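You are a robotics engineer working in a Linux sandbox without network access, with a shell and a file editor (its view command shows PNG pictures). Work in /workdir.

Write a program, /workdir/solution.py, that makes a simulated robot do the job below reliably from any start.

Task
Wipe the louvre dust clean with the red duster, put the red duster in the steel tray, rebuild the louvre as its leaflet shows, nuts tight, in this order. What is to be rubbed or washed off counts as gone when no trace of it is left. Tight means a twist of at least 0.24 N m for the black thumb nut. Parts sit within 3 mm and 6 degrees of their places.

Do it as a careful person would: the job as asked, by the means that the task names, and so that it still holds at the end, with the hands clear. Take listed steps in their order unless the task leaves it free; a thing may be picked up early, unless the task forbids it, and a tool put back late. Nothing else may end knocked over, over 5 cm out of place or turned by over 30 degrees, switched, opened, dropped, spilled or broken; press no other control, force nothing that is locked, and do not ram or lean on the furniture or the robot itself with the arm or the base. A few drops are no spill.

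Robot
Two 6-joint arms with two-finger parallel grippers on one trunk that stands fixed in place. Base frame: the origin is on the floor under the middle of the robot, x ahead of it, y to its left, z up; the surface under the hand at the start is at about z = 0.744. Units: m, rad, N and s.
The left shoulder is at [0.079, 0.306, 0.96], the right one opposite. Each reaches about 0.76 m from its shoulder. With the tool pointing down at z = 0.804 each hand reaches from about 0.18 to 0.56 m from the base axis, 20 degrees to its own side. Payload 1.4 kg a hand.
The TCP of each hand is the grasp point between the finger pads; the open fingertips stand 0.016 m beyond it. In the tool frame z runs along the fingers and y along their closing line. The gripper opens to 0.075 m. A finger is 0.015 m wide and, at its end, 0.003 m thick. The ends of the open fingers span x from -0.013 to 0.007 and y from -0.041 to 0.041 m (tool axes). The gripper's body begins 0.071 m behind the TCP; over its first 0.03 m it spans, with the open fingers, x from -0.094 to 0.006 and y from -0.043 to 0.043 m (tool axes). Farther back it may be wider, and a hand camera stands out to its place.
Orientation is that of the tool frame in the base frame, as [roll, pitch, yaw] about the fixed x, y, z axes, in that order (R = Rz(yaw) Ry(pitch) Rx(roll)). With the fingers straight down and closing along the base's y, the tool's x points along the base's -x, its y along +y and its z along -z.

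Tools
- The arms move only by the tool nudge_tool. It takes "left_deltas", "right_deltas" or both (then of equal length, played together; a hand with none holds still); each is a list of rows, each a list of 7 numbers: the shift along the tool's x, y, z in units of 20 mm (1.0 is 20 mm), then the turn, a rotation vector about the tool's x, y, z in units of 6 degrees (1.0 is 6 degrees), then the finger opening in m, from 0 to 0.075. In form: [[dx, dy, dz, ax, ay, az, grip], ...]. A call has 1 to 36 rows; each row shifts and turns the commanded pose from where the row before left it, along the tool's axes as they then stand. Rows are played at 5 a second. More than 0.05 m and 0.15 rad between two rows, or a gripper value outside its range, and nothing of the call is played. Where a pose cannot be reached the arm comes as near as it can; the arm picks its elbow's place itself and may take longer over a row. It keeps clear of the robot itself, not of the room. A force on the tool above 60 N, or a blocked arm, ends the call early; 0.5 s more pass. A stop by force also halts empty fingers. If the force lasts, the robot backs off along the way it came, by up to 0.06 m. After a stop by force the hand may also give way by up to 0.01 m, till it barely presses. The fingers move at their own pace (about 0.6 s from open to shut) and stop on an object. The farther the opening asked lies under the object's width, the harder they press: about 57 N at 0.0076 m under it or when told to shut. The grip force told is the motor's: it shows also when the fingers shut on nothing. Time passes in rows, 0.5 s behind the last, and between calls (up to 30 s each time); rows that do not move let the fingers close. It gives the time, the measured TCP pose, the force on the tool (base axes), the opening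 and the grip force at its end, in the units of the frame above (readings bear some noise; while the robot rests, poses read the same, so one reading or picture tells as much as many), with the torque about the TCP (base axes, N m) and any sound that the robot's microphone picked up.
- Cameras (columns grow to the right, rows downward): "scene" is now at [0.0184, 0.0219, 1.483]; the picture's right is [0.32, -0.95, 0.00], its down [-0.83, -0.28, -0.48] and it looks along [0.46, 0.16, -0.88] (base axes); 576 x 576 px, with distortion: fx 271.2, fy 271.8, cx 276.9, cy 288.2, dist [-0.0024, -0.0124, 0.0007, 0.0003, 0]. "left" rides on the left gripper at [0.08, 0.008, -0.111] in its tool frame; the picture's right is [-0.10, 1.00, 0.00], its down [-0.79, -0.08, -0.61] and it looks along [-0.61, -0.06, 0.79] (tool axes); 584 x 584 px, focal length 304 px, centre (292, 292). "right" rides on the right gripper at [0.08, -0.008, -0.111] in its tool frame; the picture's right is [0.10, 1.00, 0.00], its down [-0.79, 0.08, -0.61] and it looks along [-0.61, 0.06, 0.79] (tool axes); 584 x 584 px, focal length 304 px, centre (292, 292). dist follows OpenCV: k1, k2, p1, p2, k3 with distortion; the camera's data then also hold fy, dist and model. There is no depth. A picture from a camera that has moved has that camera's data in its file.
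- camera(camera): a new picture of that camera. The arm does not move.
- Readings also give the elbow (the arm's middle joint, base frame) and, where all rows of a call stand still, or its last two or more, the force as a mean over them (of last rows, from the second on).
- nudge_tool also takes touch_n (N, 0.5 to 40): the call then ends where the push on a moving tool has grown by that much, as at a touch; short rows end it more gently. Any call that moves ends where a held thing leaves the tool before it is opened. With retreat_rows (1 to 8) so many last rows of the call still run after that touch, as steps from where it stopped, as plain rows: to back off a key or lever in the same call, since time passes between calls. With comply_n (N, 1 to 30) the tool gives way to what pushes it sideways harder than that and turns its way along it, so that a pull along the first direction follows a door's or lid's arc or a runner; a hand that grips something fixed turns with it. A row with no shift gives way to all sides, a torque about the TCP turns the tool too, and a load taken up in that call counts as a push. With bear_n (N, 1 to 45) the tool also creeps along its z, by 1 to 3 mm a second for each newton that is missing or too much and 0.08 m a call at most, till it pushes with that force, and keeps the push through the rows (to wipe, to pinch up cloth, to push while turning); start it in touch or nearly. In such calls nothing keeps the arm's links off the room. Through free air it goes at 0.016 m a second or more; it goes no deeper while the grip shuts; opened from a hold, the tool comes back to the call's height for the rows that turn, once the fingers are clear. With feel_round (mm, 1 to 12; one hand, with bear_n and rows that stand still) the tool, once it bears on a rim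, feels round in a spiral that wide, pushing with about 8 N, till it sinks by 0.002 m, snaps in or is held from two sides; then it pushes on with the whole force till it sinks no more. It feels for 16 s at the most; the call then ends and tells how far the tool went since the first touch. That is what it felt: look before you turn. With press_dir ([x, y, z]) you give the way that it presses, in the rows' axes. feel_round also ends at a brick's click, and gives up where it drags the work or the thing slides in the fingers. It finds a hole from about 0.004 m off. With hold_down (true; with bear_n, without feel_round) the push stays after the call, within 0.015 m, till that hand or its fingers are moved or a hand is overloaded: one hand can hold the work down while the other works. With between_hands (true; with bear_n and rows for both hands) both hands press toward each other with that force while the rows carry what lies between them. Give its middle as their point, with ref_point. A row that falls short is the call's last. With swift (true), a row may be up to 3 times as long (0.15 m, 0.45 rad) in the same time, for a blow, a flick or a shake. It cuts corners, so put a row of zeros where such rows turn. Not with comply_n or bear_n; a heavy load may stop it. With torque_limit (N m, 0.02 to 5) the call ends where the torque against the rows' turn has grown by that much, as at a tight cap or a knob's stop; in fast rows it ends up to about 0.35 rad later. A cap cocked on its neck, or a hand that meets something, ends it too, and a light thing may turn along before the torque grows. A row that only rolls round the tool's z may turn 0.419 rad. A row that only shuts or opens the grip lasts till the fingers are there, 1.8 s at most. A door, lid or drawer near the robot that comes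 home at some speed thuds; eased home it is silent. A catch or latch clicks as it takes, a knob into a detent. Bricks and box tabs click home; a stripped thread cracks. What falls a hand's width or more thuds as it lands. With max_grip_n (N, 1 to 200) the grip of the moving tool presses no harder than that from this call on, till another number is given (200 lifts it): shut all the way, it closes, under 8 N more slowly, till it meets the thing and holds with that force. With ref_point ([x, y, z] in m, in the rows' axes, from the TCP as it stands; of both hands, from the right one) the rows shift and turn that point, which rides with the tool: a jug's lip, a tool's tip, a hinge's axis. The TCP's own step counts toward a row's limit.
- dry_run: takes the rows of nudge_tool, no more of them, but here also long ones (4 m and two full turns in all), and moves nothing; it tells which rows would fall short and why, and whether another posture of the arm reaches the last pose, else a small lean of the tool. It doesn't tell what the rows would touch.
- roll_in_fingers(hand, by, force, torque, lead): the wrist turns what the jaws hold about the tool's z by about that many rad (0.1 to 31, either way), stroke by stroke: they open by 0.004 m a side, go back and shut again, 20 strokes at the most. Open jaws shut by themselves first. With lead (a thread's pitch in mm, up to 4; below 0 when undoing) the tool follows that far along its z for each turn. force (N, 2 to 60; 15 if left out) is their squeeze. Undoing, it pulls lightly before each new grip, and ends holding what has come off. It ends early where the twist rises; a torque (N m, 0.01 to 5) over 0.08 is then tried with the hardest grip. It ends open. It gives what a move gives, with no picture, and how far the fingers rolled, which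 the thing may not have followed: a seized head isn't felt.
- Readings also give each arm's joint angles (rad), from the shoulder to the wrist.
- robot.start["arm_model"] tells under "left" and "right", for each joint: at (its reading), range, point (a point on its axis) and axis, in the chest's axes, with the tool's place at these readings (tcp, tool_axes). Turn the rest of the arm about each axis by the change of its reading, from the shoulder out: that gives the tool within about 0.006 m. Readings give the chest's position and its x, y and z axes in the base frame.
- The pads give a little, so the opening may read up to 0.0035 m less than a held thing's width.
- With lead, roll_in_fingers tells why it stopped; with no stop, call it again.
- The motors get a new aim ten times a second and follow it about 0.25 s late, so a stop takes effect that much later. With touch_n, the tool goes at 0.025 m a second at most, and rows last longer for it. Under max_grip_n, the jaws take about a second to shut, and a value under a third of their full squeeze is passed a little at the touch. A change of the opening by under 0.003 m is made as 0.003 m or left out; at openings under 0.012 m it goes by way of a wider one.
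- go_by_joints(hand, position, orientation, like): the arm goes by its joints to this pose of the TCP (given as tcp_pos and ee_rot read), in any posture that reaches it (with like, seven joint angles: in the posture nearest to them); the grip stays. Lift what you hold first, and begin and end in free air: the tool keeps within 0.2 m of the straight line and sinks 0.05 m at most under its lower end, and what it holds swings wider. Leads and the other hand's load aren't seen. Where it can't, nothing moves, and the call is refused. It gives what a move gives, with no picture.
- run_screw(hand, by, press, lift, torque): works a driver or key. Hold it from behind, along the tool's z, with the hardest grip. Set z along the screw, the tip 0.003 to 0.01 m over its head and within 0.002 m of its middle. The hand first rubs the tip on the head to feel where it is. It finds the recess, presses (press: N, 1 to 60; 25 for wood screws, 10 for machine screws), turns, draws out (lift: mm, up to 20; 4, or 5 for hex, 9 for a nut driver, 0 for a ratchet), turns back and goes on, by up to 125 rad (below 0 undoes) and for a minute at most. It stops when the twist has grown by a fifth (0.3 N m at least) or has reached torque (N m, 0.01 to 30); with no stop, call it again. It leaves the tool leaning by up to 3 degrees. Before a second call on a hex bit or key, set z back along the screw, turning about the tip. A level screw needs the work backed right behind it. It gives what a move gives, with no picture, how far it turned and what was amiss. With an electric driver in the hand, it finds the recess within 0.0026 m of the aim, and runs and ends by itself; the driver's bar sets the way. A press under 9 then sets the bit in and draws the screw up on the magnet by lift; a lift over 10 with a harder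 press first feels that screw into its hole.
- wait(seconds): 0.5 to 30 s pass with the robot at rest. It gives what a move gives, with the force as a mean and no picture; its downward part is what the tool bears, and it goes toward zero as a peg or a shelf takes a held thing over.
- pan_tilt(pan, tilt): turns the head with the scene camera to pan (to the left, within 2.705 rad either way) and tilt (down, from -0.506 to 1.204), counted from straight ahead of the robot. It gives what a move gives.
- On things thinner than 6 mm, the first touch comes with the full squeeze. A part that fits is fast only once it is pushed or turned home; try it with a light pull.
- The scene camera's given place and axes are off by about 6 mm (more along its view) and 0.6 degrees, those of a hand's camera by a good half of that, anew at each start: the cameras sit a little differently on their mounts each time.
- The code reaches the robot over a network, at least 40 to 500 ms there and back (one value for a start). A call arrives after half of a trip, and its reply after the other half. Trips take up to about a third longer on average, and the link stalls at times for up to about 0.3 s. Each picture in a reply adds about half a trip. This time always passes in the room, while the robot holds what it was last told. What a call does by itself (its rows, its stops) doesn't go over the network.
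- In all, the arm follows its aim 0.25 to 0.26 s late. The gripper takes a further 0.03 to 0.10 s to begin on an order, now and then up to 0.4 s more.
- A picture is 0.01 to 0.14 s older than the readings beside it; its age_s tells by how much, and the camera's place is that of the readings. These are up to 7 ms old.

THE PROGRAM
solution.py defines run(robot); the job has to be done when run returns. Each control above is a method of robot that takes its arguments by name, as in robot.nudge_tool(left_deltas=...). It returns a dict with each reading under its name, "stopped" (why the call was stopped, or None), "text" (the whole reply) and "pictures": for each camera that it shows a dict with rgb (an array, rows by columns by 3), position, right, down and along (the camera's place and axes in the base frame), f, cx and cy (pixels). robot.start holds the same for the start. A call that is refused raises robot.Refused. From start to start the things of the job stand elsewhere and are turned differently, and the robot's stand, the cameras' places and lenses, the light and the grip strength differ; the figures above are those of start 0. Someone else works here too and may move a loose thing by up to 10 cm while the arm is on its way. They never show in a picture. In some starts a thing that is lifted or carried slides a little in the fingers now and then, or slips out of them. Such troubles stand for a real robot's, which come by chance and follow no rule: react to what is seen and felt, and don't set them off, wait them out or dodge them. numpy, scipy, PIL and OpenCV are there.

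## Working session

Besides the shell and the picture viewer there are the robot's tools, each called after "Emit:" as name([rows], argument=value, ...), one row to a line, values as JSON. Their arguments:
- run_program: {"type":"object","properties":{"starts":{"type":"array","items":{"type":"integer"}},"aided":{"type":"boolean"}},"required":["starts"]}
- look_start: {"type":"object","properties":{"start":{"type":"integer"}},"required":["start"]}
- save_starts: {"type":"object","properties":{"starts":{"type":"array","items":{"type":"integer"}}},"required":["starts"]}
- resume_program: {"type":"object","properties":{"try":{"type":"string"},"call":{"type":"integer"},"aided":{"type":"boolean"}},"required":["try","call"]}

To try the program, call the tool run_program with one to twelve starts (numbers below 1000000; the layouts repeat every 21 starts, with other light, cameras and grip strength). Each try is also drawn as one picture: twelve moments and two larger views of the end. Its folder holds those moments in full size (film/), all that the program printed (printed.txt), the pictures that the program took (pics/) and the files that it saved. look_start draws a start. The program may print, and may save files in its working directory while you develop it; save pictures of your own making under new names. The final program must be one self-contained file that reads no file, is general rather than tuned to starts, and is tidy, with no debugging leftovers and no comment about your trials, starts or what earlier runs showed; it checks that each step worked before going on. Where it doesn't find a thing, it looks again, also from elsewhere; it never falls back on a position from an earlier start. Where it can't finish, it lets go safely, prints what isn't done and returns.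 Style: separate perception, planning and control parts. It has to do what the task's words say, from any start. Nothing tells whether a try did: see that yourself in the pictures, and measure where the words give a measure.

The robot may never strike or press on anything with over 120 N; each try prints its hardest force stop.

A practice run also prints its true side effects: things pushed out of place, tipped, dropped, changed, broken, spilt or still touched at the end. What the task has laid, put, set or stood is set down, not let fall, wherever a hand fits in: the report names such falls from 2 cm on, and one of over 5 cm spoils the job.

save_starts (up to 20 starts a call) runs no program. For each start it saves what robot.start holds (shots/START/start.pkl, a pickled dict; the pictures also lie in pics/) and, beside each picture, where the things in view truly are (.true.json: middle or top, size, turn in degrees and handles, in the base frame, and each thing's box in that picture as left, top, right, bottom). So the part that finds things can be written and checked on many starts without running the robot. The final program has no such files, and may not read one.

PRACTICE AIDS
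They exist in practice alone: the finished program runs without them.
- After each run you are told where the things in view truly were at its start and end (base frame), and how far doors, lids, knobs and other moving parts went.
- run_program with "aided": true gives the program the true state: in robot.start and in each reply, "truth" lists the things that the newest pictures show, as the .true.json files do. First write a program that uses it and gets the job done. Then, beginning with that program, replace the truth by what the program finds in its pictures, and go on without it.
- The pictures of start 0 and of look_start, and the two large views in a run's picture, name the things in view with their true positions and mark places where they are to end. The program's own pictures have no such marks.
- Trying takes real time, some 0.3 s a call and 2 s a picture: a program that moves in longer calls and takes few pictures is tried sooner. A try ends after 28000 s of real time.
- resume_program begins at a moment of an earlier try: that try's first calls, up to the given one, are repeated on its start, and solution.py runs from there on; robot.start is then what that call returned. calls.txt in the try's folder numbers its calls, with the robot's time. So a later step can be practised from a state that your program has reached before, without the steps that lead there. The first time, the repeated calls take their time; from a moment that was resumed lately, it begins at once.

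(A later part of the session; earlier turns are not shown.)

```bash
cd /workdir && cat dev/dv.py dev/t15.py dev/ed.py; cat sm stp lg; cat > dev/t27.py <<'E'
from dv import *
import pickle,glob
for f in sorted(glob.glob('/workdir/keep/026_*/drops.pkl')):
    run=f.split('/')[-2];d=data(run);D=pickle.load(open(f,'rb'))
    for r in D:
        ts=[t for t in r['truth'] if r['part'] in t['name'] and 'centre' in t]
        out={}
        for t in ts:
            p=apply(d['base'],[t['centre']])[0]
            out[tuple((p*200).round())]=(p,t)
        L=r['lost']
        s=[f"({p[0]*1000:.0f},{p[1]*1000:.0f},{p[2]*1000:.0f}) y{wrap(t.get('yaw',0)+yaw_of(d['base'])/DEG,180):.0f} t{t.get('tilt')}" for p,t in out.values() if not (r['part']=='vane' and ((abs(p[0])<.006 and abs(p[2]+.013)<.005 and abs(p[1])<.13)or (abs(p[2]+.016)<.004 and (t.get('tilt') or 0)<22 and abs(p[1])>.2) ))]
        print(run[-2:],r['part'][-4:],r['m'],r['n0'],r['n1'],(place_of(L)*1000).round(),round(wrap(yaw_of(L)/DEG,180)),'|',*s[:4])
E
cd dev && python t27.py | head -60
```

```text
import subprocess,sys,pickle,glob,json,time
subprocess.run([sys.executable,'/workdir/dev/build.py','lib'])
from lib import *
from snaps import sheet,load
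np.set_printoptions(precision=2,suppress=True,linewidth=200)
def shot(i):
    s=pickle.load(open(f'/workdir/shots/{i}/start.pkl','rb'));T={}
    for f in glob.glob(f'/workdir/shots/{i}/pics/*.true.json'):
        d=json.load(open(f))
        for t in (d if isinstance(d,list) else d.get('things',d)): T[(t['name'],tuple(t.get('centre') or t['top']))]=t
    s['truth']=list(T.values());return s
def true_frame(truth):
    d=[t for t in truth if t['name']=='louvre dust']
    if not d: return None
    d=d[0];return flat_pose(*d['centre'],wrap((d['yaw']+90)*DEG,np.pi))@pose([-0.135,0,-0.0005])
def dots(img,pic,points,col=(255,0,0),sc=1,r=12):
    for u,v in pic.project(points):
        if abs(u)<2000 and abs(v)<2000: cv2.circle(img,(int(((u+.5)*sc-.5)*16),int(((v+.5)*sc-.5)*16)),r,col,-1,cv2.LINE_AA,4)
    return img
def canvas(pic,sc=1,blind=False):
    o=np.clip(pic.raw,0,255)
    if blind: o=o+(pic.blind[...,None]>0)*np.array([0,0,60])
    return cv2.resize(np.clip(o,0,255).astype(np.uint8),None,fx=sc,fy=sc,interpolation=cv2.INTER_CUBIC)
def show_fit(img,f,col=(255,0,0),sc=1):
    P=apply(f.pivot,f.points);return dots(img,f.picture,P[f.picture.shows(P)],col,sc)
from PIL import Image
def rawpic(run,n):
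    d=json.load(open(f'/workdir/runs/{run}/pics/{n}.json'));d['rgb']=np.array(Image.open(f'/workdir/runs/{run}/pics/{n}.png').convert('RGB'));return d
rd=lambda r,h:pose(r[h+'_tcp_pos'],Rotation.from_euler('xyz',r[h+'_ee_rot']).as_matrix())
def wires(img,pic,lines,col=(255,0,0),sc=1):
    for L in lines: cv2.polylines(img,[(((pic.project(np.array(L))+.5)*sc-.5)*16).astype(np.int32)],False,col,1,cv2.LINE_AA,4)
    return img
def boxlines(b):
    c=b.corners();return [c[[i,j]] for i in range(8) for j in range(i+1,8) if bin(i^j).count('1')==1]
def rundir(run): return glob.glob(f'/workdir/runs/{run}')[0].split('/')[-1]
def data(run):
    d=pickle.load(open(f'/workdir/runs/{rundir(run)}/data.pkl','rb'))
    fs=[f.split('/')[-1][:-4] for f in glob.glob(f'/workdir/runs/{rundir(run)}/pics/*.png')];fs=sorted((f for f in fs if int(f.split('_')[0])),key=lambda f:int(f.split('_')[0]))
    live=[r for r in d['pics'] if r['n']]
    fs=fs[-len(live):]
    for r,f in zip(live,fs): r['file']=f
    d['pics']=[r for r in live if 'file' in r];return d
def getpic(run,rec):
    p=Picture(rawpic(rundir(run),rec['file']));p.camera=rec['camera'];p.blind=np.unpackbits(rec['blind'])[:np.prod(rec['shape'])].reshape(rec['shape']);p.balance(rec['white']);return p
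def label(o,t): cv2.putText(o,str(t),(4,18),0,0.6,(255,255,0),2);return o
def state(run,n):
    import lib
    class U(pickle.Unpickler):
        def persistent_load(s,k): return None if k=='ROBOT' else eval(k,vars(lib))
    return U(open(f'/workdir/runs/{rundir(run)}/state{n}.pkl','rb')).load()[0]
PARTS={p.name:p for p in (VANE,BAR,STRIP,NUT,TRAY,DUSTER)}
def room_at(d,r):
    room=Room(d['base']);room.table=d['table']
    for m,h in d['leaflet']: b=Box(m,2*h);b.middle=m;room.leaflet.append(b)
    for n,T,f in r['things']:
        t=Thing(PARTS[n],T);t.fitted=f;room.things.append(t)
    return room
exec(open('/workdir/dev/compat.py').read())
from dv import *
P={p.name:p for p in (VANE,BAR,STRIP,NUT)};ims=[];A=sys.argv;x0,y0,x1,y1=eval(A[1]);sc=float(A[2])
for run,ns in zip(A[4::2],A[5::2]):
    for r in data(run)['pics']:
      if r['n'] in eval(f'[{ns}]'):
        p=getpic(run,r);o=canvas(p,sc)
        for name,T,m,s in r['fits'][-1:]:
            W=apply(T,P[name].outline(apply(inv(T),[p.eye])[0])[0]);dots(o,p,W[p.shows(W)],(255,0,0),sc,10)
        ims.append(label(o[int(y0*sc):int(y1*sc),int(x0*sc):int(x1*sc)].copy(),r['n']))
sheet(ims,'a',int(A[3]))
def sub(f,*pairs):
    import glob
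    f=glob.glob('/workdir/src/%s*'%f)[0] if f[0].isdigit() else '/workdir/'+f
    s=open(f).read()
    for a,b in pairs:
        assert a in s,(f,a);s=s.replace(a,b)
    open(f,'w').write(s)
def cut(f,a,b,new):
    import glob
    f=glob.glob('/workdir/src/%s*'%f)[0] if f[0].isdigit() else '/workdir/'+f
    s=open(f).read();i=s.index(a);j=s.index(b,i+1) if b else len(s);open(f,'w').write(s[:i]+new+s[j:])
#!/usr/bin/env python
"""sm run-prefix: one line per start with calls per step and anything odd"""
import sys,glob,re
for d in sorted(glob.glob('/workdir/runs/%s*'%sys.argv[1])):
    out=[];last=None
    for l in open(d+'/log.txt'):
        m=re.match(r'\[(\d+)\] (.*)',l)
        if not m: out.append('\n'+l.rstrip()[:150]);continue
        n,t=m.groups();t=re.sub(r' +',' ',t).replace('[ ','[').replace('. ',' ').replace('.]',']')
        if 'CHECKPOINT' in t:
            w=t.split(' t ')[0].split()[2:];out.append(f"{w[-1] if not w[-1].isdigit() else w[-2][0]+w[-1]}@{n}")
        elif re.search('TROUBLE|LOST|SKIPPED|REFUSED|ROUTE|END|Traceback|^drag',t) or 'MOVED' in t and max(abs(float(x)) for x in t.split('by [')[1].split(']')[0].split())>5:
            t=re.sub(r"the (\w+) arm stopped.*held thing left.*","LEFT TOOL",t.replace("TROUBLE ","!")).replace("the ","").replace("does not go into its seat","nogo").replace("is not seen down in its seat","unseen").replace("no hand can get at","nohand").replace("thumb ","").replace("trim ","").replace("fitting ","").replace("and tightening ","")[:28]
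            if t!=last: out.append(f'<{n} {t.strip()}>')
            last=t
    print(d.split('/')[-1],' '.join(out),'\n')
#!/usr/bin/env python
"""stp run pattern: compact log of the steps whose name matches"""
import re,sys,glob,subprocess
for d in sorted(glob.glob('/workdir/runs/%s*'%sys.argv[1])):
    cs=[(int(m[1]),m[2]) for l in open(d+'/log.txt') if (m:=re.match(r'\[(\d+)\] === CHECKPOINT (.*) t ',l))]+[(9999,'')]
    for (a,n),(b,_) in zip(cs,cs[1:]):
        if re.search(sys.argv[2],n):
            o=subprocess.run(['/workdir/st',d.split('/')[-1],str(a+1),str(b)],capture_output=True,text=True).stdout
            o=re.sub(r'poise \[[^]]*\] ','',o);o=re.sub(r' mine \[[^]]*\]','',o) if len(sys.argv)<4 else o
            o=re.sub(r'\[\S+ \S+ \S+\] yaw \S+ tilt (\S+) roll (\S+) +(\|[^f]*)fingers \S+ \S+ \n',r't\1 r\2',o)
            print(re.sub(r'== \d+_start','',o).replace('\n',' ').replace('True','+').replace('False','NO').replace('  ',' '))
#!/usr/bin/env python
"""lg run from to [pic]: compact log"""
import sys,glob,re
d=sorted(glob.glob('/workdir/runs/%s*'%sys.argv[1]),key=len)[0];a,b=int(sys.argv[2]),int(sys.argv[3]);o=''
for l in open(d+'/log.txt'):
    m=re.match(r'\[(\d+)\] (.*)',l)
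    if m and a<=int(m[1])<=b and (len(sys.argv)>4 or not m[2].startswith('pic')):
        t=re.sub(r' +',' ',m[2]).replace('[ ','[').replace(' ]',']').replace('. ',' ').replace('.]',']').replace('=== CHECKPOINT ','== ').replace('.0,',',').replace(',','').replace('-0 ','0 ').replace('np.float64','')
        o+=(' |'+t.replace(' press ','') if t.startswith(' press') else f'\n{m[1]} {t}'[:230])
print(o)
63 vane 7 204 212 [ -0. -68.  65.] 0 | (1,120,-21) y89 t0 (1,92,-21) y89 t0 (1,64,-21) y89 t0 (0,36,-21) y89 t0
63  bar 3 222 230 [107.  -4.  93.] -89 | (205,-4,-37) y-89 t90
63 trip 6 241 249 [158. 291.  44.] -19 | (115,489,-25) y10 t0 (149,335,-37) y-11 t0
63 vane 1 259 267 [ -40. -269.   98.] -6 | (1,120,-21) y89 t0 (1,92,-21) y89 t0 (1,64,-21) y89 t0 (0,36,-21) y89 t0
64 vane 5 228 236 [  -3. -125.   84.] 1 | (14,117,-10) y90 t0 (15,89,-10) y90 t0 (15,62,-10) y90 t0 (14,32,-10) y90 t0
64  bar 6 246 254 [190.   9.  69.] 60 | (235,-7,-26) y83 t90
64 trip 5 264 272 [161. 318.  76.] -8 | (136,490,-15) y17 t0 (169,359,-27) y-0 t0
64 vane 7 284 292 [  -4. -146.   96.] 1 | (14,117,-10) y90 t0 (15,89,-10) y90 t0 (15,62,-10) y90 t0 (14,32,-10) y90 t0
65 vane 4 54 62 [ 28. 201.  93.] -2 | (-0,240,-17) y-6 t90
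65  bar 2 72 80 [151.  -6.  90.] -73 | (193,-10,-31) y-78 t90
65 trip 4 90 98 [100. 339.  50.] -20 | (78,391,-14) y-13 t0 (48,390,-21) y-1 t0
65 vane 7 108 116 [  -8. -144.   95.] 1 | (-0,240,-17) y-70 t90 (-1,-186,-35) y-88 t102
67 vane 1 67 75 [-10. 253.  98.] 0 | (-8,119,-12) y90 t0 (-25,299,-3) y-89 t1
67  bar 3 85 93 [133. -26.  83.] -81 | (221,-26,-32) y-84 t90
67 trip 1 120 128 [25.  6. 77.] -90 | (-22,13,4) y-88 t0 (69,382,-19) y-0 t0
67 vane 4 138 146 [ -58. -205.  117.] -2 | (-8,119,-12) y90 t0 (-25,298,-3) y-89 t0 (-82,-232,-16) y67 t90
68 vane 2 65 73 [  4. 254. 108.] -1 | (3,282,-25) y15 t90 (-5,297,-25) y89 t20 (-5,266,-25) y89 t20 (-5,244,-24) y88 t0
68  bar 2 85 93 [262. -58.  50.] -80 | (283,-55,-38) y-90 t90
68 trip 1 103 111 [ 71. 395.  51.] -6 | (45,485,-30) y-14 t0 (29,388,-42) y-14 t0
68 vane 3 121 129 [   3. -196.  111.] 5 | (3,282,-25) y-67 t90 (-5,297,-25) y89 t20 (-5,266,-25) y89 t20 (-5,244,-24) y88 t0
69 vane 4 159 167 [  7. 125. 105.] 2 | (-7,58,-8) y90 t0 (-2,192,-26) y86 t74 (-27,228,-10) y-86 t0 (-49,-235,-10) y-87 t0
69  bar 4 177 185 [60.  9. 66.] 89 | (108,12,13) y87 t0
69 trip 7 195 203 [173. 251.  55.] -34 |
69 vane 1 213 221 [ -45. -279.  100.] 3 |
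70 vane 4 182 190 [  12. -126.   95.] 6 | (-43,305,-12) y-87 t0 (-42,279,-11) y-87 t0 (-10,-208,-16) y16 t86 (-3,-284,-10) y-78 t0
70  bar 1 202 210 [215.   3.  56.] 84 | (205,25,-22) y82 t180
70 trip 5 220 228 [143. 358.  62.] -28 | (124,394,-11) y-20 t0 (61,402,-17) y-3 t0
70 vane 3 238 246 [  -8. -218.  111.] 7 | (-43,305,-12) y-87 t0 (-42,279,-11) y-87 t0 (-11,-208,-16) y12 t87 (-3,-284,-10) y-78 t0
72 vane 2 97 105 [-19. 189.  83.] -7 | (-8,112,-19) y90 t0 (-8,83,-19) y90 t0 (-39,245,-22) y36 t90 (-62,232,-21) y79 t19
72  bar 4 116 124 [89. -7. 72.] 84 | (114,-4,-1) y77 t90
72 trip 7 134 142 [151. 289.  80.] 21 | (77,490,-28) y-9 t0 (128,317,-29) y13 t4
72 vane 0 152 160 [ -29. -299.   85.] -2 | (-8,112,-19) y90 t0 (-8,83,-19) y90 t0 (-39,245,-22) y32 t90 (-62,232,-21) y79 t19
74 vane 8 182 190 [  2. -29.  61.] 0 | (-8,91,-13) y-90 t0 (-7,120,-13) y-90 t0 (-6,64,-13) y-90 t0 (-6,8,-13) y-90 t0
74  bar 8 200 208 [230. 105.  72.] 51 | (226,120,-27) y65 t0
74 trip 4 218 226 [107. 333.  51.] -22 | (77,388,-13) y-13 t0 (41,388,-19) y0 t0
74 vane 7 237 245 [  -7. -133.   84.] 0 | (-8,91,-13) y-90 t0 (-7,120,-13) y-90 t0 (-6,64,-13) y-90 t0 (-6,8,-13) y-90 t0
78 vane 5 73 81 [  7. 158.  84.] -1 | (15,195,-32) y84 t77
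78  bar 1 91 99 [186. -55.  57.] 85 | (254,-46,-30) y87 t90
78 trip 5 109 117 [112. 294.  64.] -25 | (57,445,-21) y-1 t0 (103,341,-27) y-25 t2
78 vane 4 137 145 [ -19. -183.  104.] -2 | (15,195,-32) y84 t77 (-29,-240,-16) y-89 t90
79 vane 0 204 212 [ 19. 190.  74.] 4 | (6,29,-14) y89 t0 (13,213,-10) y-81 t13
79  bar 4 222 230 [148. -22.  94.] 90 | (224,-33,-29) y86 t90
79 trip 1 240 248 [ 74. 383.  50.] 0 | (47,479,-21) y8 t0 (71,365,-33) y3 t180
79 vane 8 260 268 [   1. -124.   74.] 0 | (6,29,-14) y89 t0 (13,213,-10) y-81 t13 (2,-105,-1) y0 t90
80 vane 4 120 128 [  1. 150.  97.] -4 | (0,115,-7) y-89 t0 (2,87,-7) y-89 t0 (-8,184,-23) y13 t89 (-26,247,-9) y80 t0
80  bar 1 138 146 [146. -49.  79.] -90 | (200,-67,-24) y90 t90
80 trip 0 156 164 [ 54. 381.  58.] -5 | (33,461,-16) y2 t0 (27,403,-15) y-0 t0
80 vane 1 174 182 [  -5. -263.   91.] 6 | (0,115,-7) y-89 t0 (2,87,-7) y-89 t0 (-8,184,-23) y13 t89 (-26,247,-9) y80 t0
```

```bash
cd /workdir/dev && cat > t28.py <<'E'
from dv import *
import pickle,glob
ims=[]
for f in sorted(glob.glob('/workdir/keep/026_*/drops.pkl')):
    run=f.split('/')[-2];d=data(run);D=pickle.load(open(f,'rb'))
    for i,r in enumerate(D):
        if i not in eval(sys.argv[1]): continue
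        recs=[p for p in d['pics'] if r['n0']<p['n']<=r['n1']]
        o=canvas(getpic(run,recs[0]))[:300]
        ims.append(label(cv2.resize(o,(500,257),interpolation=cv2.INTER_AREA),f'{run[-2:]}.{i}'))
sheet(ims,'a',3)
E
python t28.py [0] && cp ../v/a.png ../v/b.png && python t28.py [3]; grep -l LOST ../runs/*/log.txt ../keep/*/log.txt | xargs -n1 dirname | xargs -n1 basename | sort -u
```

```text
020_start13
020_start2
020_start4
022_start26
022_start30
025_start13
025_start34
```

View /workdir/v/b.png

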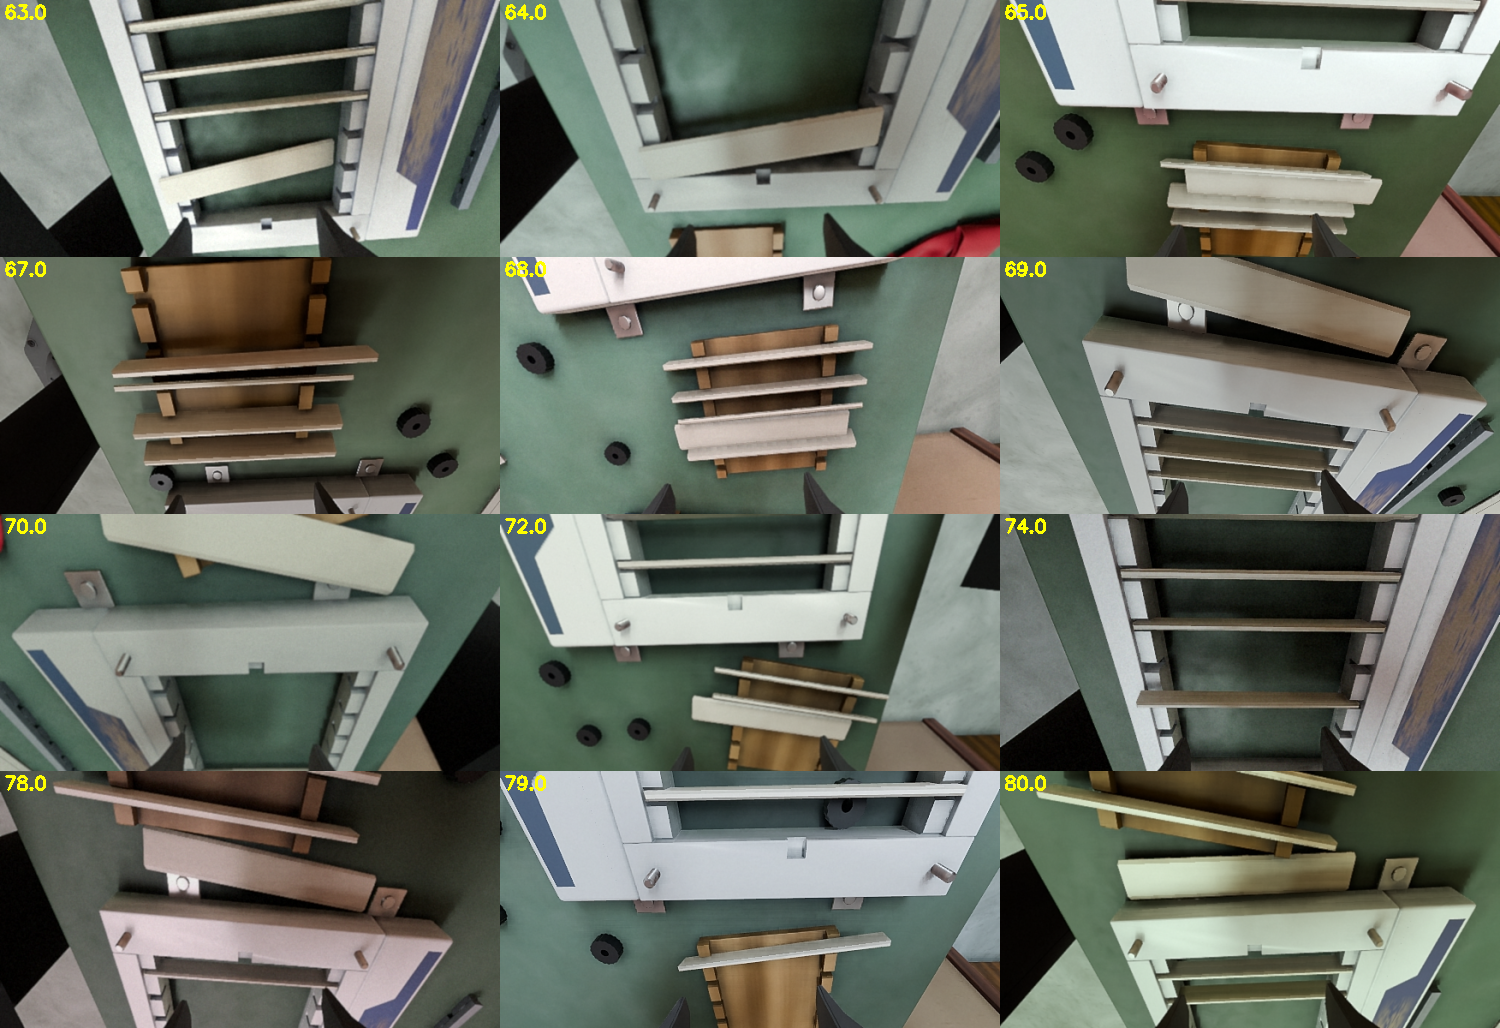

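View /workdir/v/a.png

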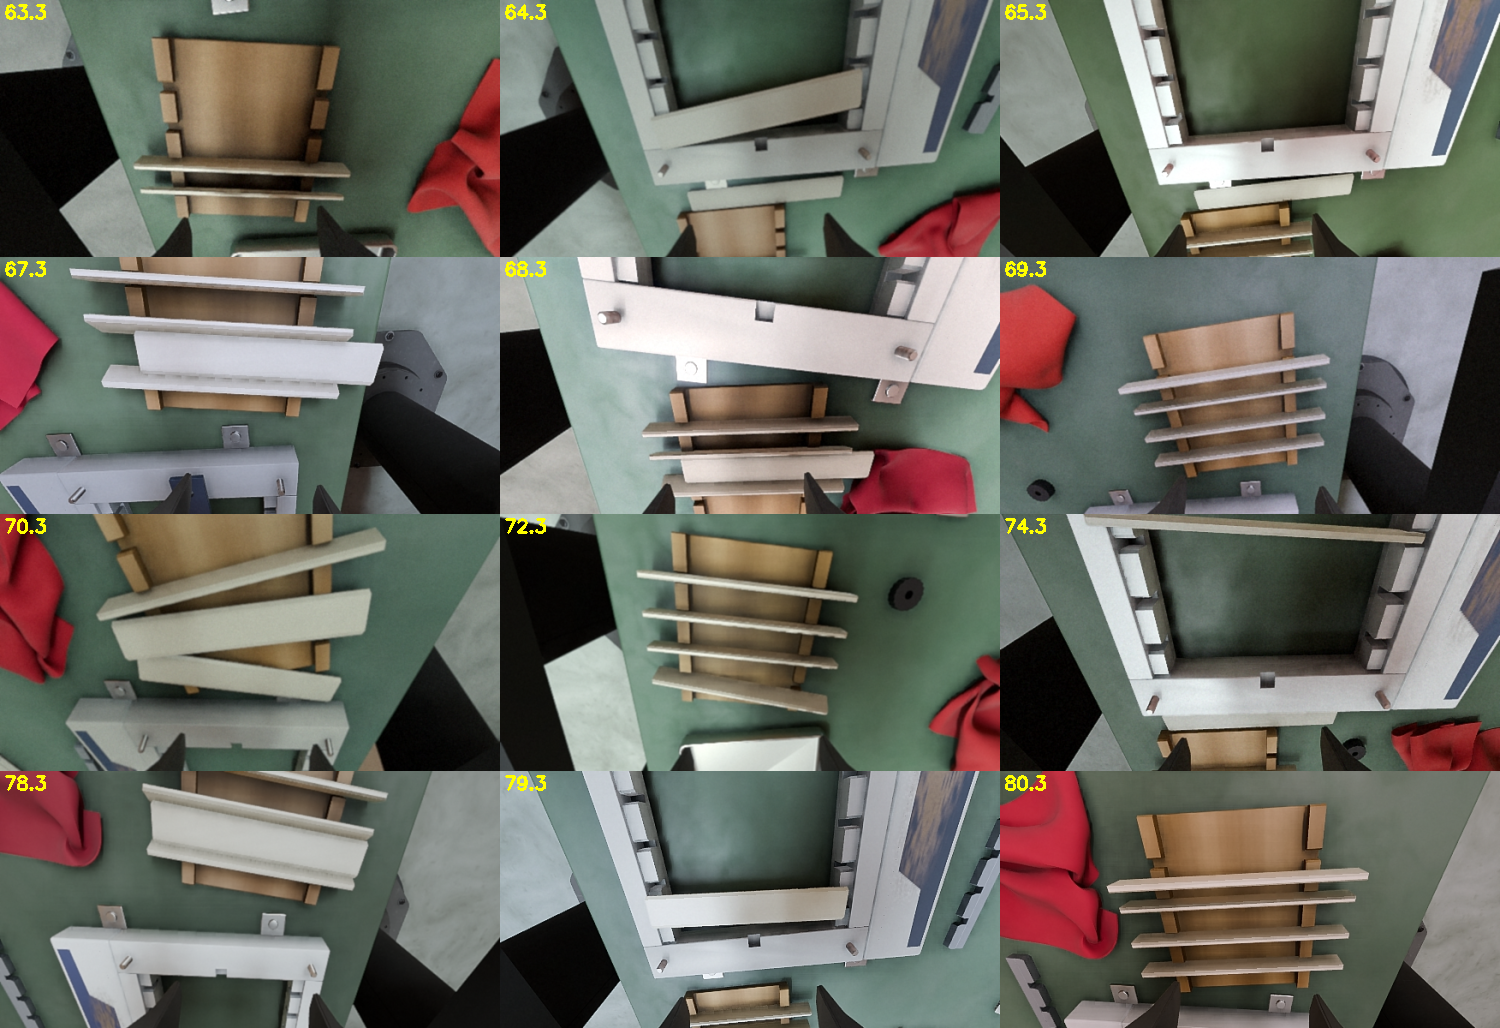

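```bash
cd /workdir/dev && python t28.py [1] && cp ../v/a.png ../v/b.png && python t28.py [2]; cd ..; for r in 020_start13 020_start2 020_start4 022_start26 022_start30; do echo == $r; grep -n -B4 -A3 LOST keep/$r/log.txt | grep -v "pic " | cut -c1-200 | head -9; done; grep -h SLID keep/02[0-3]*/log.txt | cut -c1-80 | head -40
```

```text
== 020_start13
216-[325]  press [-2.2 -0.1 -1.9] -1.2
217-[326] fingers 0.0281 50.8
218-[327]   MOVED strip [ 44. 445.] by [-2.  2. -0.] 0
219-[327] STOPPED nudge_tool stopped in row 7 (left hand): the held thing left the tool; the commanded pose is now the measured one {}
220:[327]   LOST trim strip 0.0 [ 42. 447.  34.]
221-[327] TROUBLE the left arm stopped: stopped in row 7 (left hand): the held thing left the tool; the commanded pose is now the measured one
222-[328] fingers 0.0122 0.0
223-[329]  press [-0.5  0.9  1.2] -1.1
== 020_start2
205-[326] grasp left 1.18 [191.7  51.1 -15.3] yaw -64.2 tilt 20.0 roll 0.0 -> [ 0.  74.2 12.1] yaw -90.0 tilt 20.0 roll 0.0
206-[329]  press [-0.3  1.8 -1.7] 0.3
207-[330] fingers 0.0091 51.5
208-[332] STOPPED nudge_tool stopped in row 3 (left hand): the held thing left the tool; the commanded pose is now the measured one {}
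209:[332]   LOST tie bar 0.0 [181.  -4.  71.]
210-[332] TROUBLE the left arm stopped: stopped in row 3 (left hand): the held thing left the tool; the commanded pose is now the measured one
211-[333] fingers 0.012 0.1
212-[335] stock bar(263,10) [1, 1, 2, 0, 1, 4]
== 020_start4
249-[391] grasp right 2.91 [-45.3 -76.5  17. ] yaw 89.9 tilt 10.0 roll -5.0 -> [ 86.1 -74.4  17. ] yaw 90.0 tilt 10.0 roll -5.0
250-[394]  press [ 0.3 -0.1 -0.3] 0.9
251-[395] fingers 0.0281 51.8
252-[397] STOPPED nudge_tool stopped in row 7 (right hand): the held thing left the tool; the commanded pose is now the measured one {}
253:[397]   LOST trim strip 0.0 [84.  1. 61.]
254-[397] TROUBLE the right arm stopped: stopped in row 7 (right hand): the held thing left the tool; the commanded pose is now the measured one
255-[398] fingers 0.0119 0.1
== 022_start26
34-[51] grasp left 0.01 [ 40.4 -41.  -17.1] yaw 0.0 tilt 10.0 roll 0.0 -> [157.9 218.8 -16.5] yaw 30.0 tilt 10.0 roll 0.0
35-[54]  press [-2.1  0.5 -0.4] 1.0
36-[55] fingers 0.0218 31.3
37-[56] STOPPED nudge_tool stopped in row 8 (left hand): the held thing left the tool; the commanded pose is now the measured one {}
38:[56]   LOST thumb nut 0.0007 [ 47. -40.  33.]
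39-[56] TROUBLE the left arm stopped: stopped in row 8 (left hand): the held thing left the tool; the commanded pose is now the measured one
40-[57] fingers 0.0129 0.0
41-[58]  press [-0.  -0.4 -0. ] -1.8
== 022_start30
226-[357]  press [-0.1  0.1  1.2] 0.5
227-[358] fingers 0.0 30.3
228-[358] TROUBLE the fingers did not get the trim strip
229-[359]   MOVED strip [ 95. 448.] by [0. 3. 0.] 0
230:[359]   LOST trim strip 0.0118 [ 74. 432. -17.]
231-[359] fingers 0.0118 0.4
232-[360]  press [-0.5 -1.8 -4.3] -0.9
--
255-[393]  press [0.9 1.9 2.5] 1.1
[82]   SLID nut [ 2. -2.  2.] tilt 1 h 30
[256]   SLID vane [2. 0. 3.] tilt 0 h 46
[284]   SLID vane [ 1. -1.  4.] tilt 0 h 23
[309]   SLID vane [ 1. -1.  3.] tilt 0 h 45
[338]   SLID vane [2. 0. 3.] tilt 1 h 49
[367]   SLID bar [-3.  1.  0.] tilt 1 h 30
[398]   SLID strip [-4. -1. -2.] tilt 1 h 52
[402]   SLID strip [ 4. -0. -1.] tilt 2 h 46
[413]   SLID strip [-3.  1.  2.] tilt 1 h 7
[432]   SLID strip [-5.  1. -2.] tilt 1 h 55
[556]   SLID nut [-2.  2. -3.] tilt 1 h 61
[574]   SLID nut [ 1. -3.  2.] tilt 1 h 25
[80]   SLID nut [ 2. -3.  1.] tilt 0 h -8
[119]   SLID vane [-1. -2. -3.] tilt 4 h 36
[185]   SLID vane [-2. -1. -4.] tilt 5 h 34
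[224]   SLID vane [-0. -2.  3.] tilt 1 h 10
[288]   SLID vane [ 2.  1. -4.] tilt 5 h 35
[360]   SLID vane [ 3.  2. -1.] tilt 0 h 35
[419]   SLID strip [-4. -1. -0.] tilt 3 h 55
[423]   SLID strip [ 4. -2.  1.] tilt 2 h 46
[433]   SLID strip [-1. -1.  5.] tilt 4 h 18
[455]   SLID strip [-6.  1.  1.] tilt 1 h 53
[581]   SLID nut [-3.  2.  1.] tilt 1 h 61
[72]   SLID nut [-2. -3. -2.] tilt 0 h 30
[215]   SLID vane [ 1.  2. -4.] tilt 5 h 33
[241]   SLID vane [ 6. -4. -4.] tilt 1 h 49
[245]   SLID vane [-11.   5.   5.] tilt 0 h 32
[266]   SLID vane [ 3.  0. -1.] tilt 0 h 49
[270]   SLID vane [ 1. -4. -0.] tilt 1 h 34
[302]   SLID vane [-6.  2.  5.] tilt 1 h 34
[309]   SLID vane [-2.  0. -3.] tilt 9 h 15
[320]   SLID vane [ 3. -1. -3.] tilt 10 h 50
[321]   SLID vane [0. 1. 4.] tilt 3 h 29
[361]   SLID vane [-2.  3.  0.] tilt 0 h 22
[386]   SLID vane [ 4. -3. -3.] tilt 1 h 48
[390]   SLID vane [-8.  5.  2.] tilt 0 h 32
[435]   SLID vane [-0. -1. -3.] tilt 8 h 16
[440]   SLID vane [3. 1. 4.] tilt 0 h 0
[474]   SLID vane [-0. -0. -4.] tilt 11 h 16
[519]   SLID vane [ 3. -3.  0.] tilt 7 h 8
```

View /workdir/v/b.png

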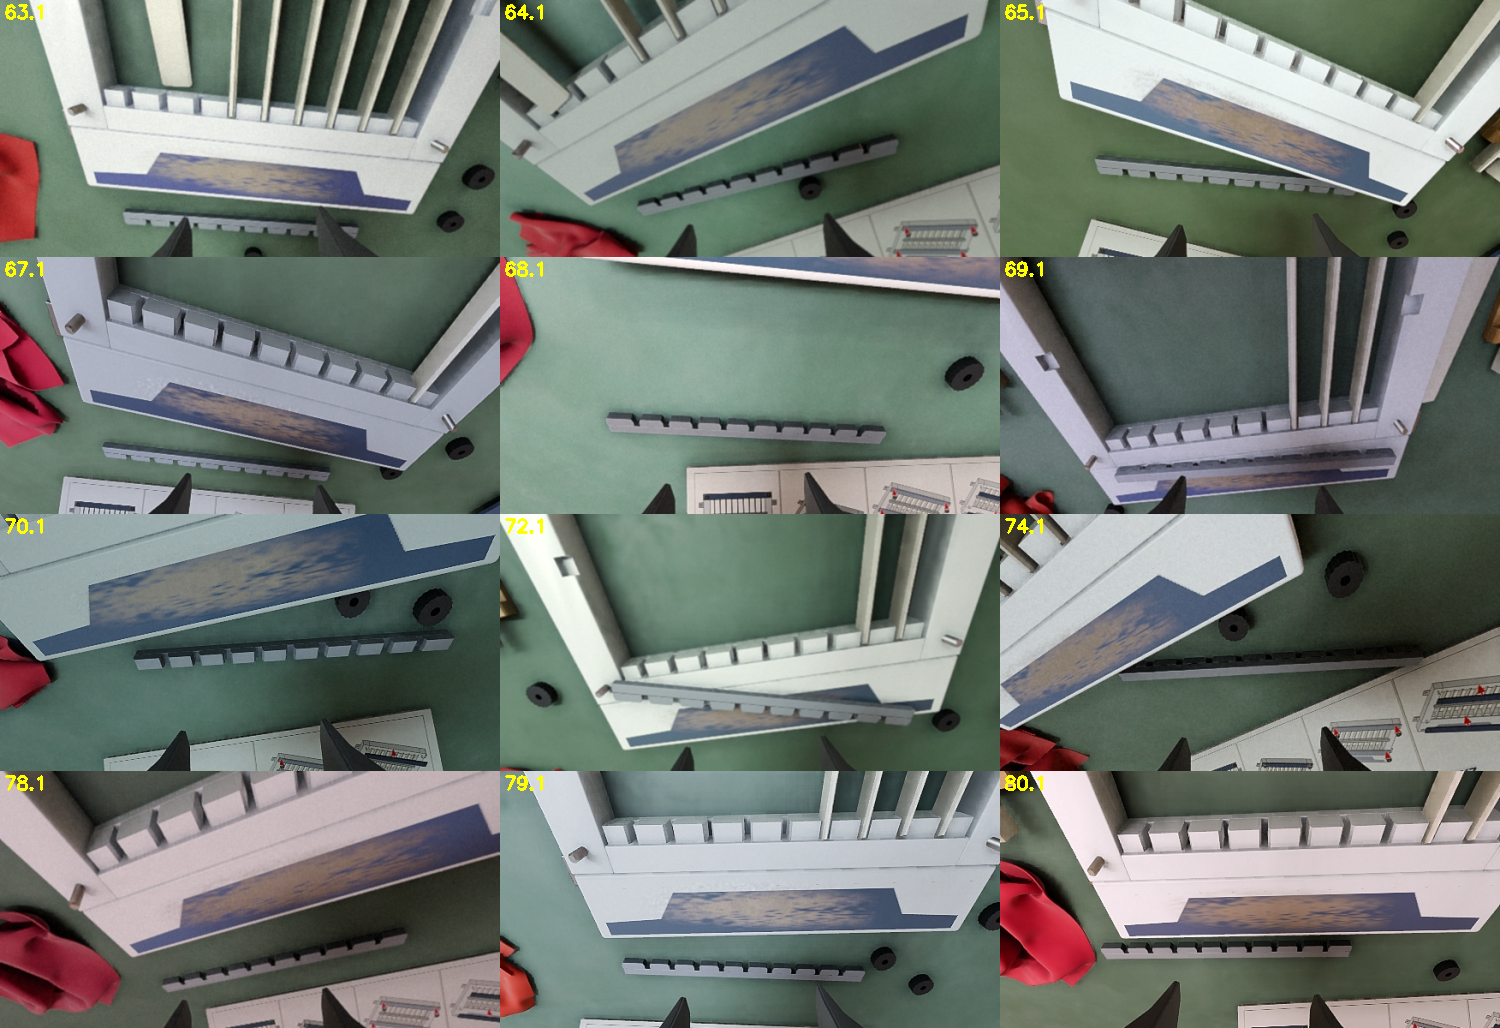

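View /workdir/v/a.png

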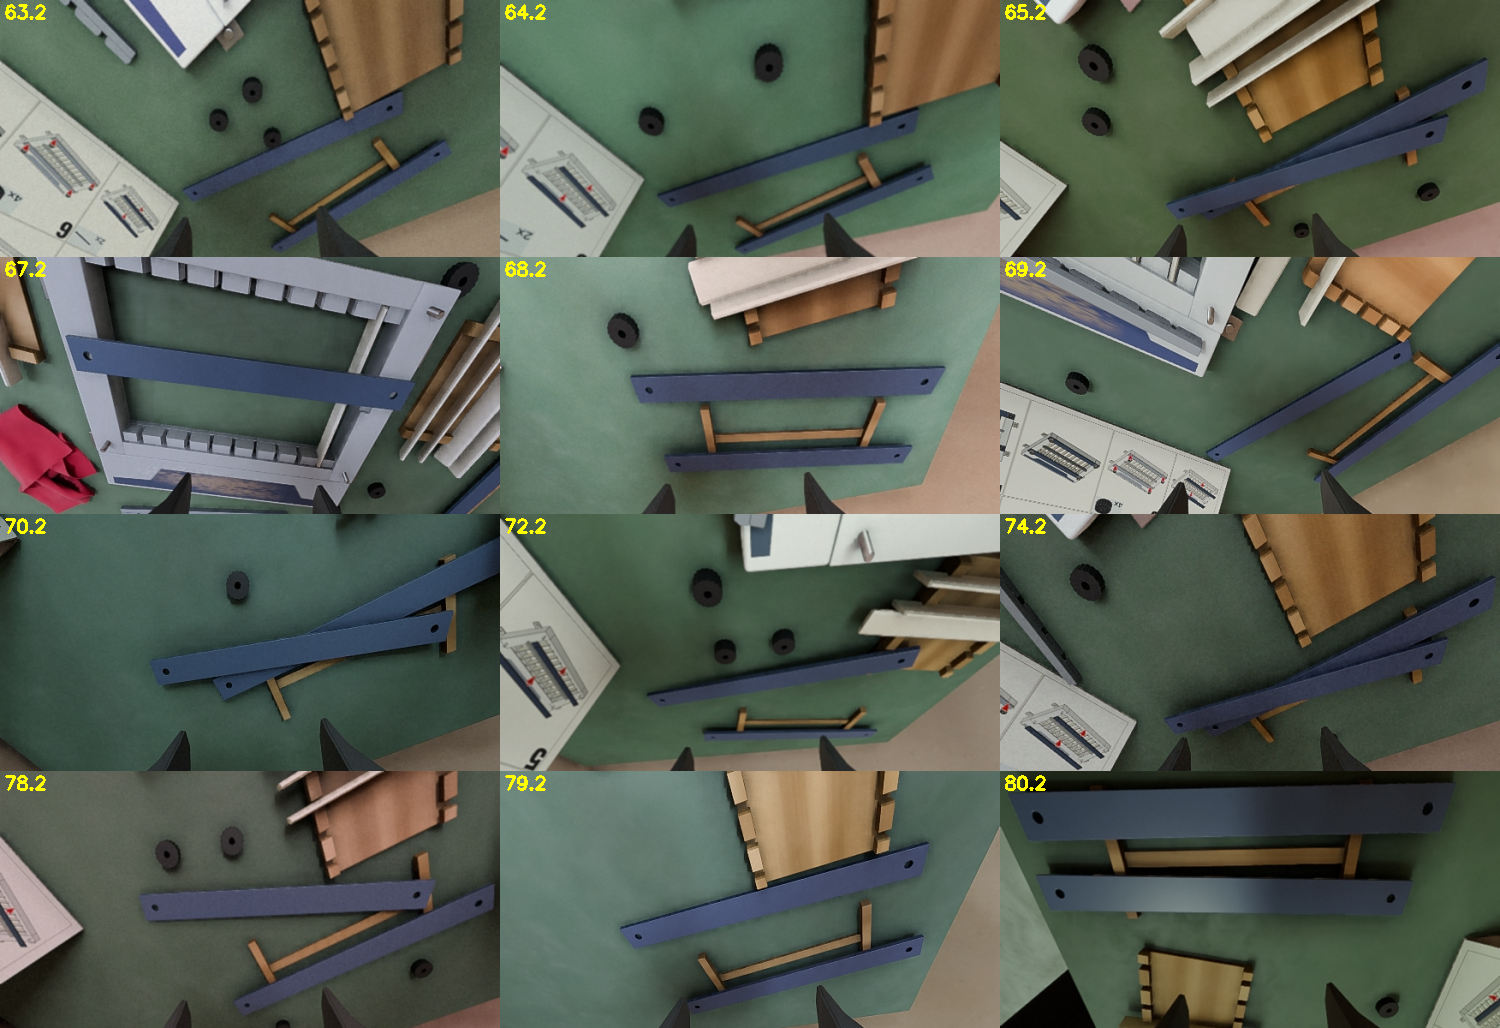

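```bash
cd /workdir && python dev/build.py log.py job.py
```

```text
(no output)
```

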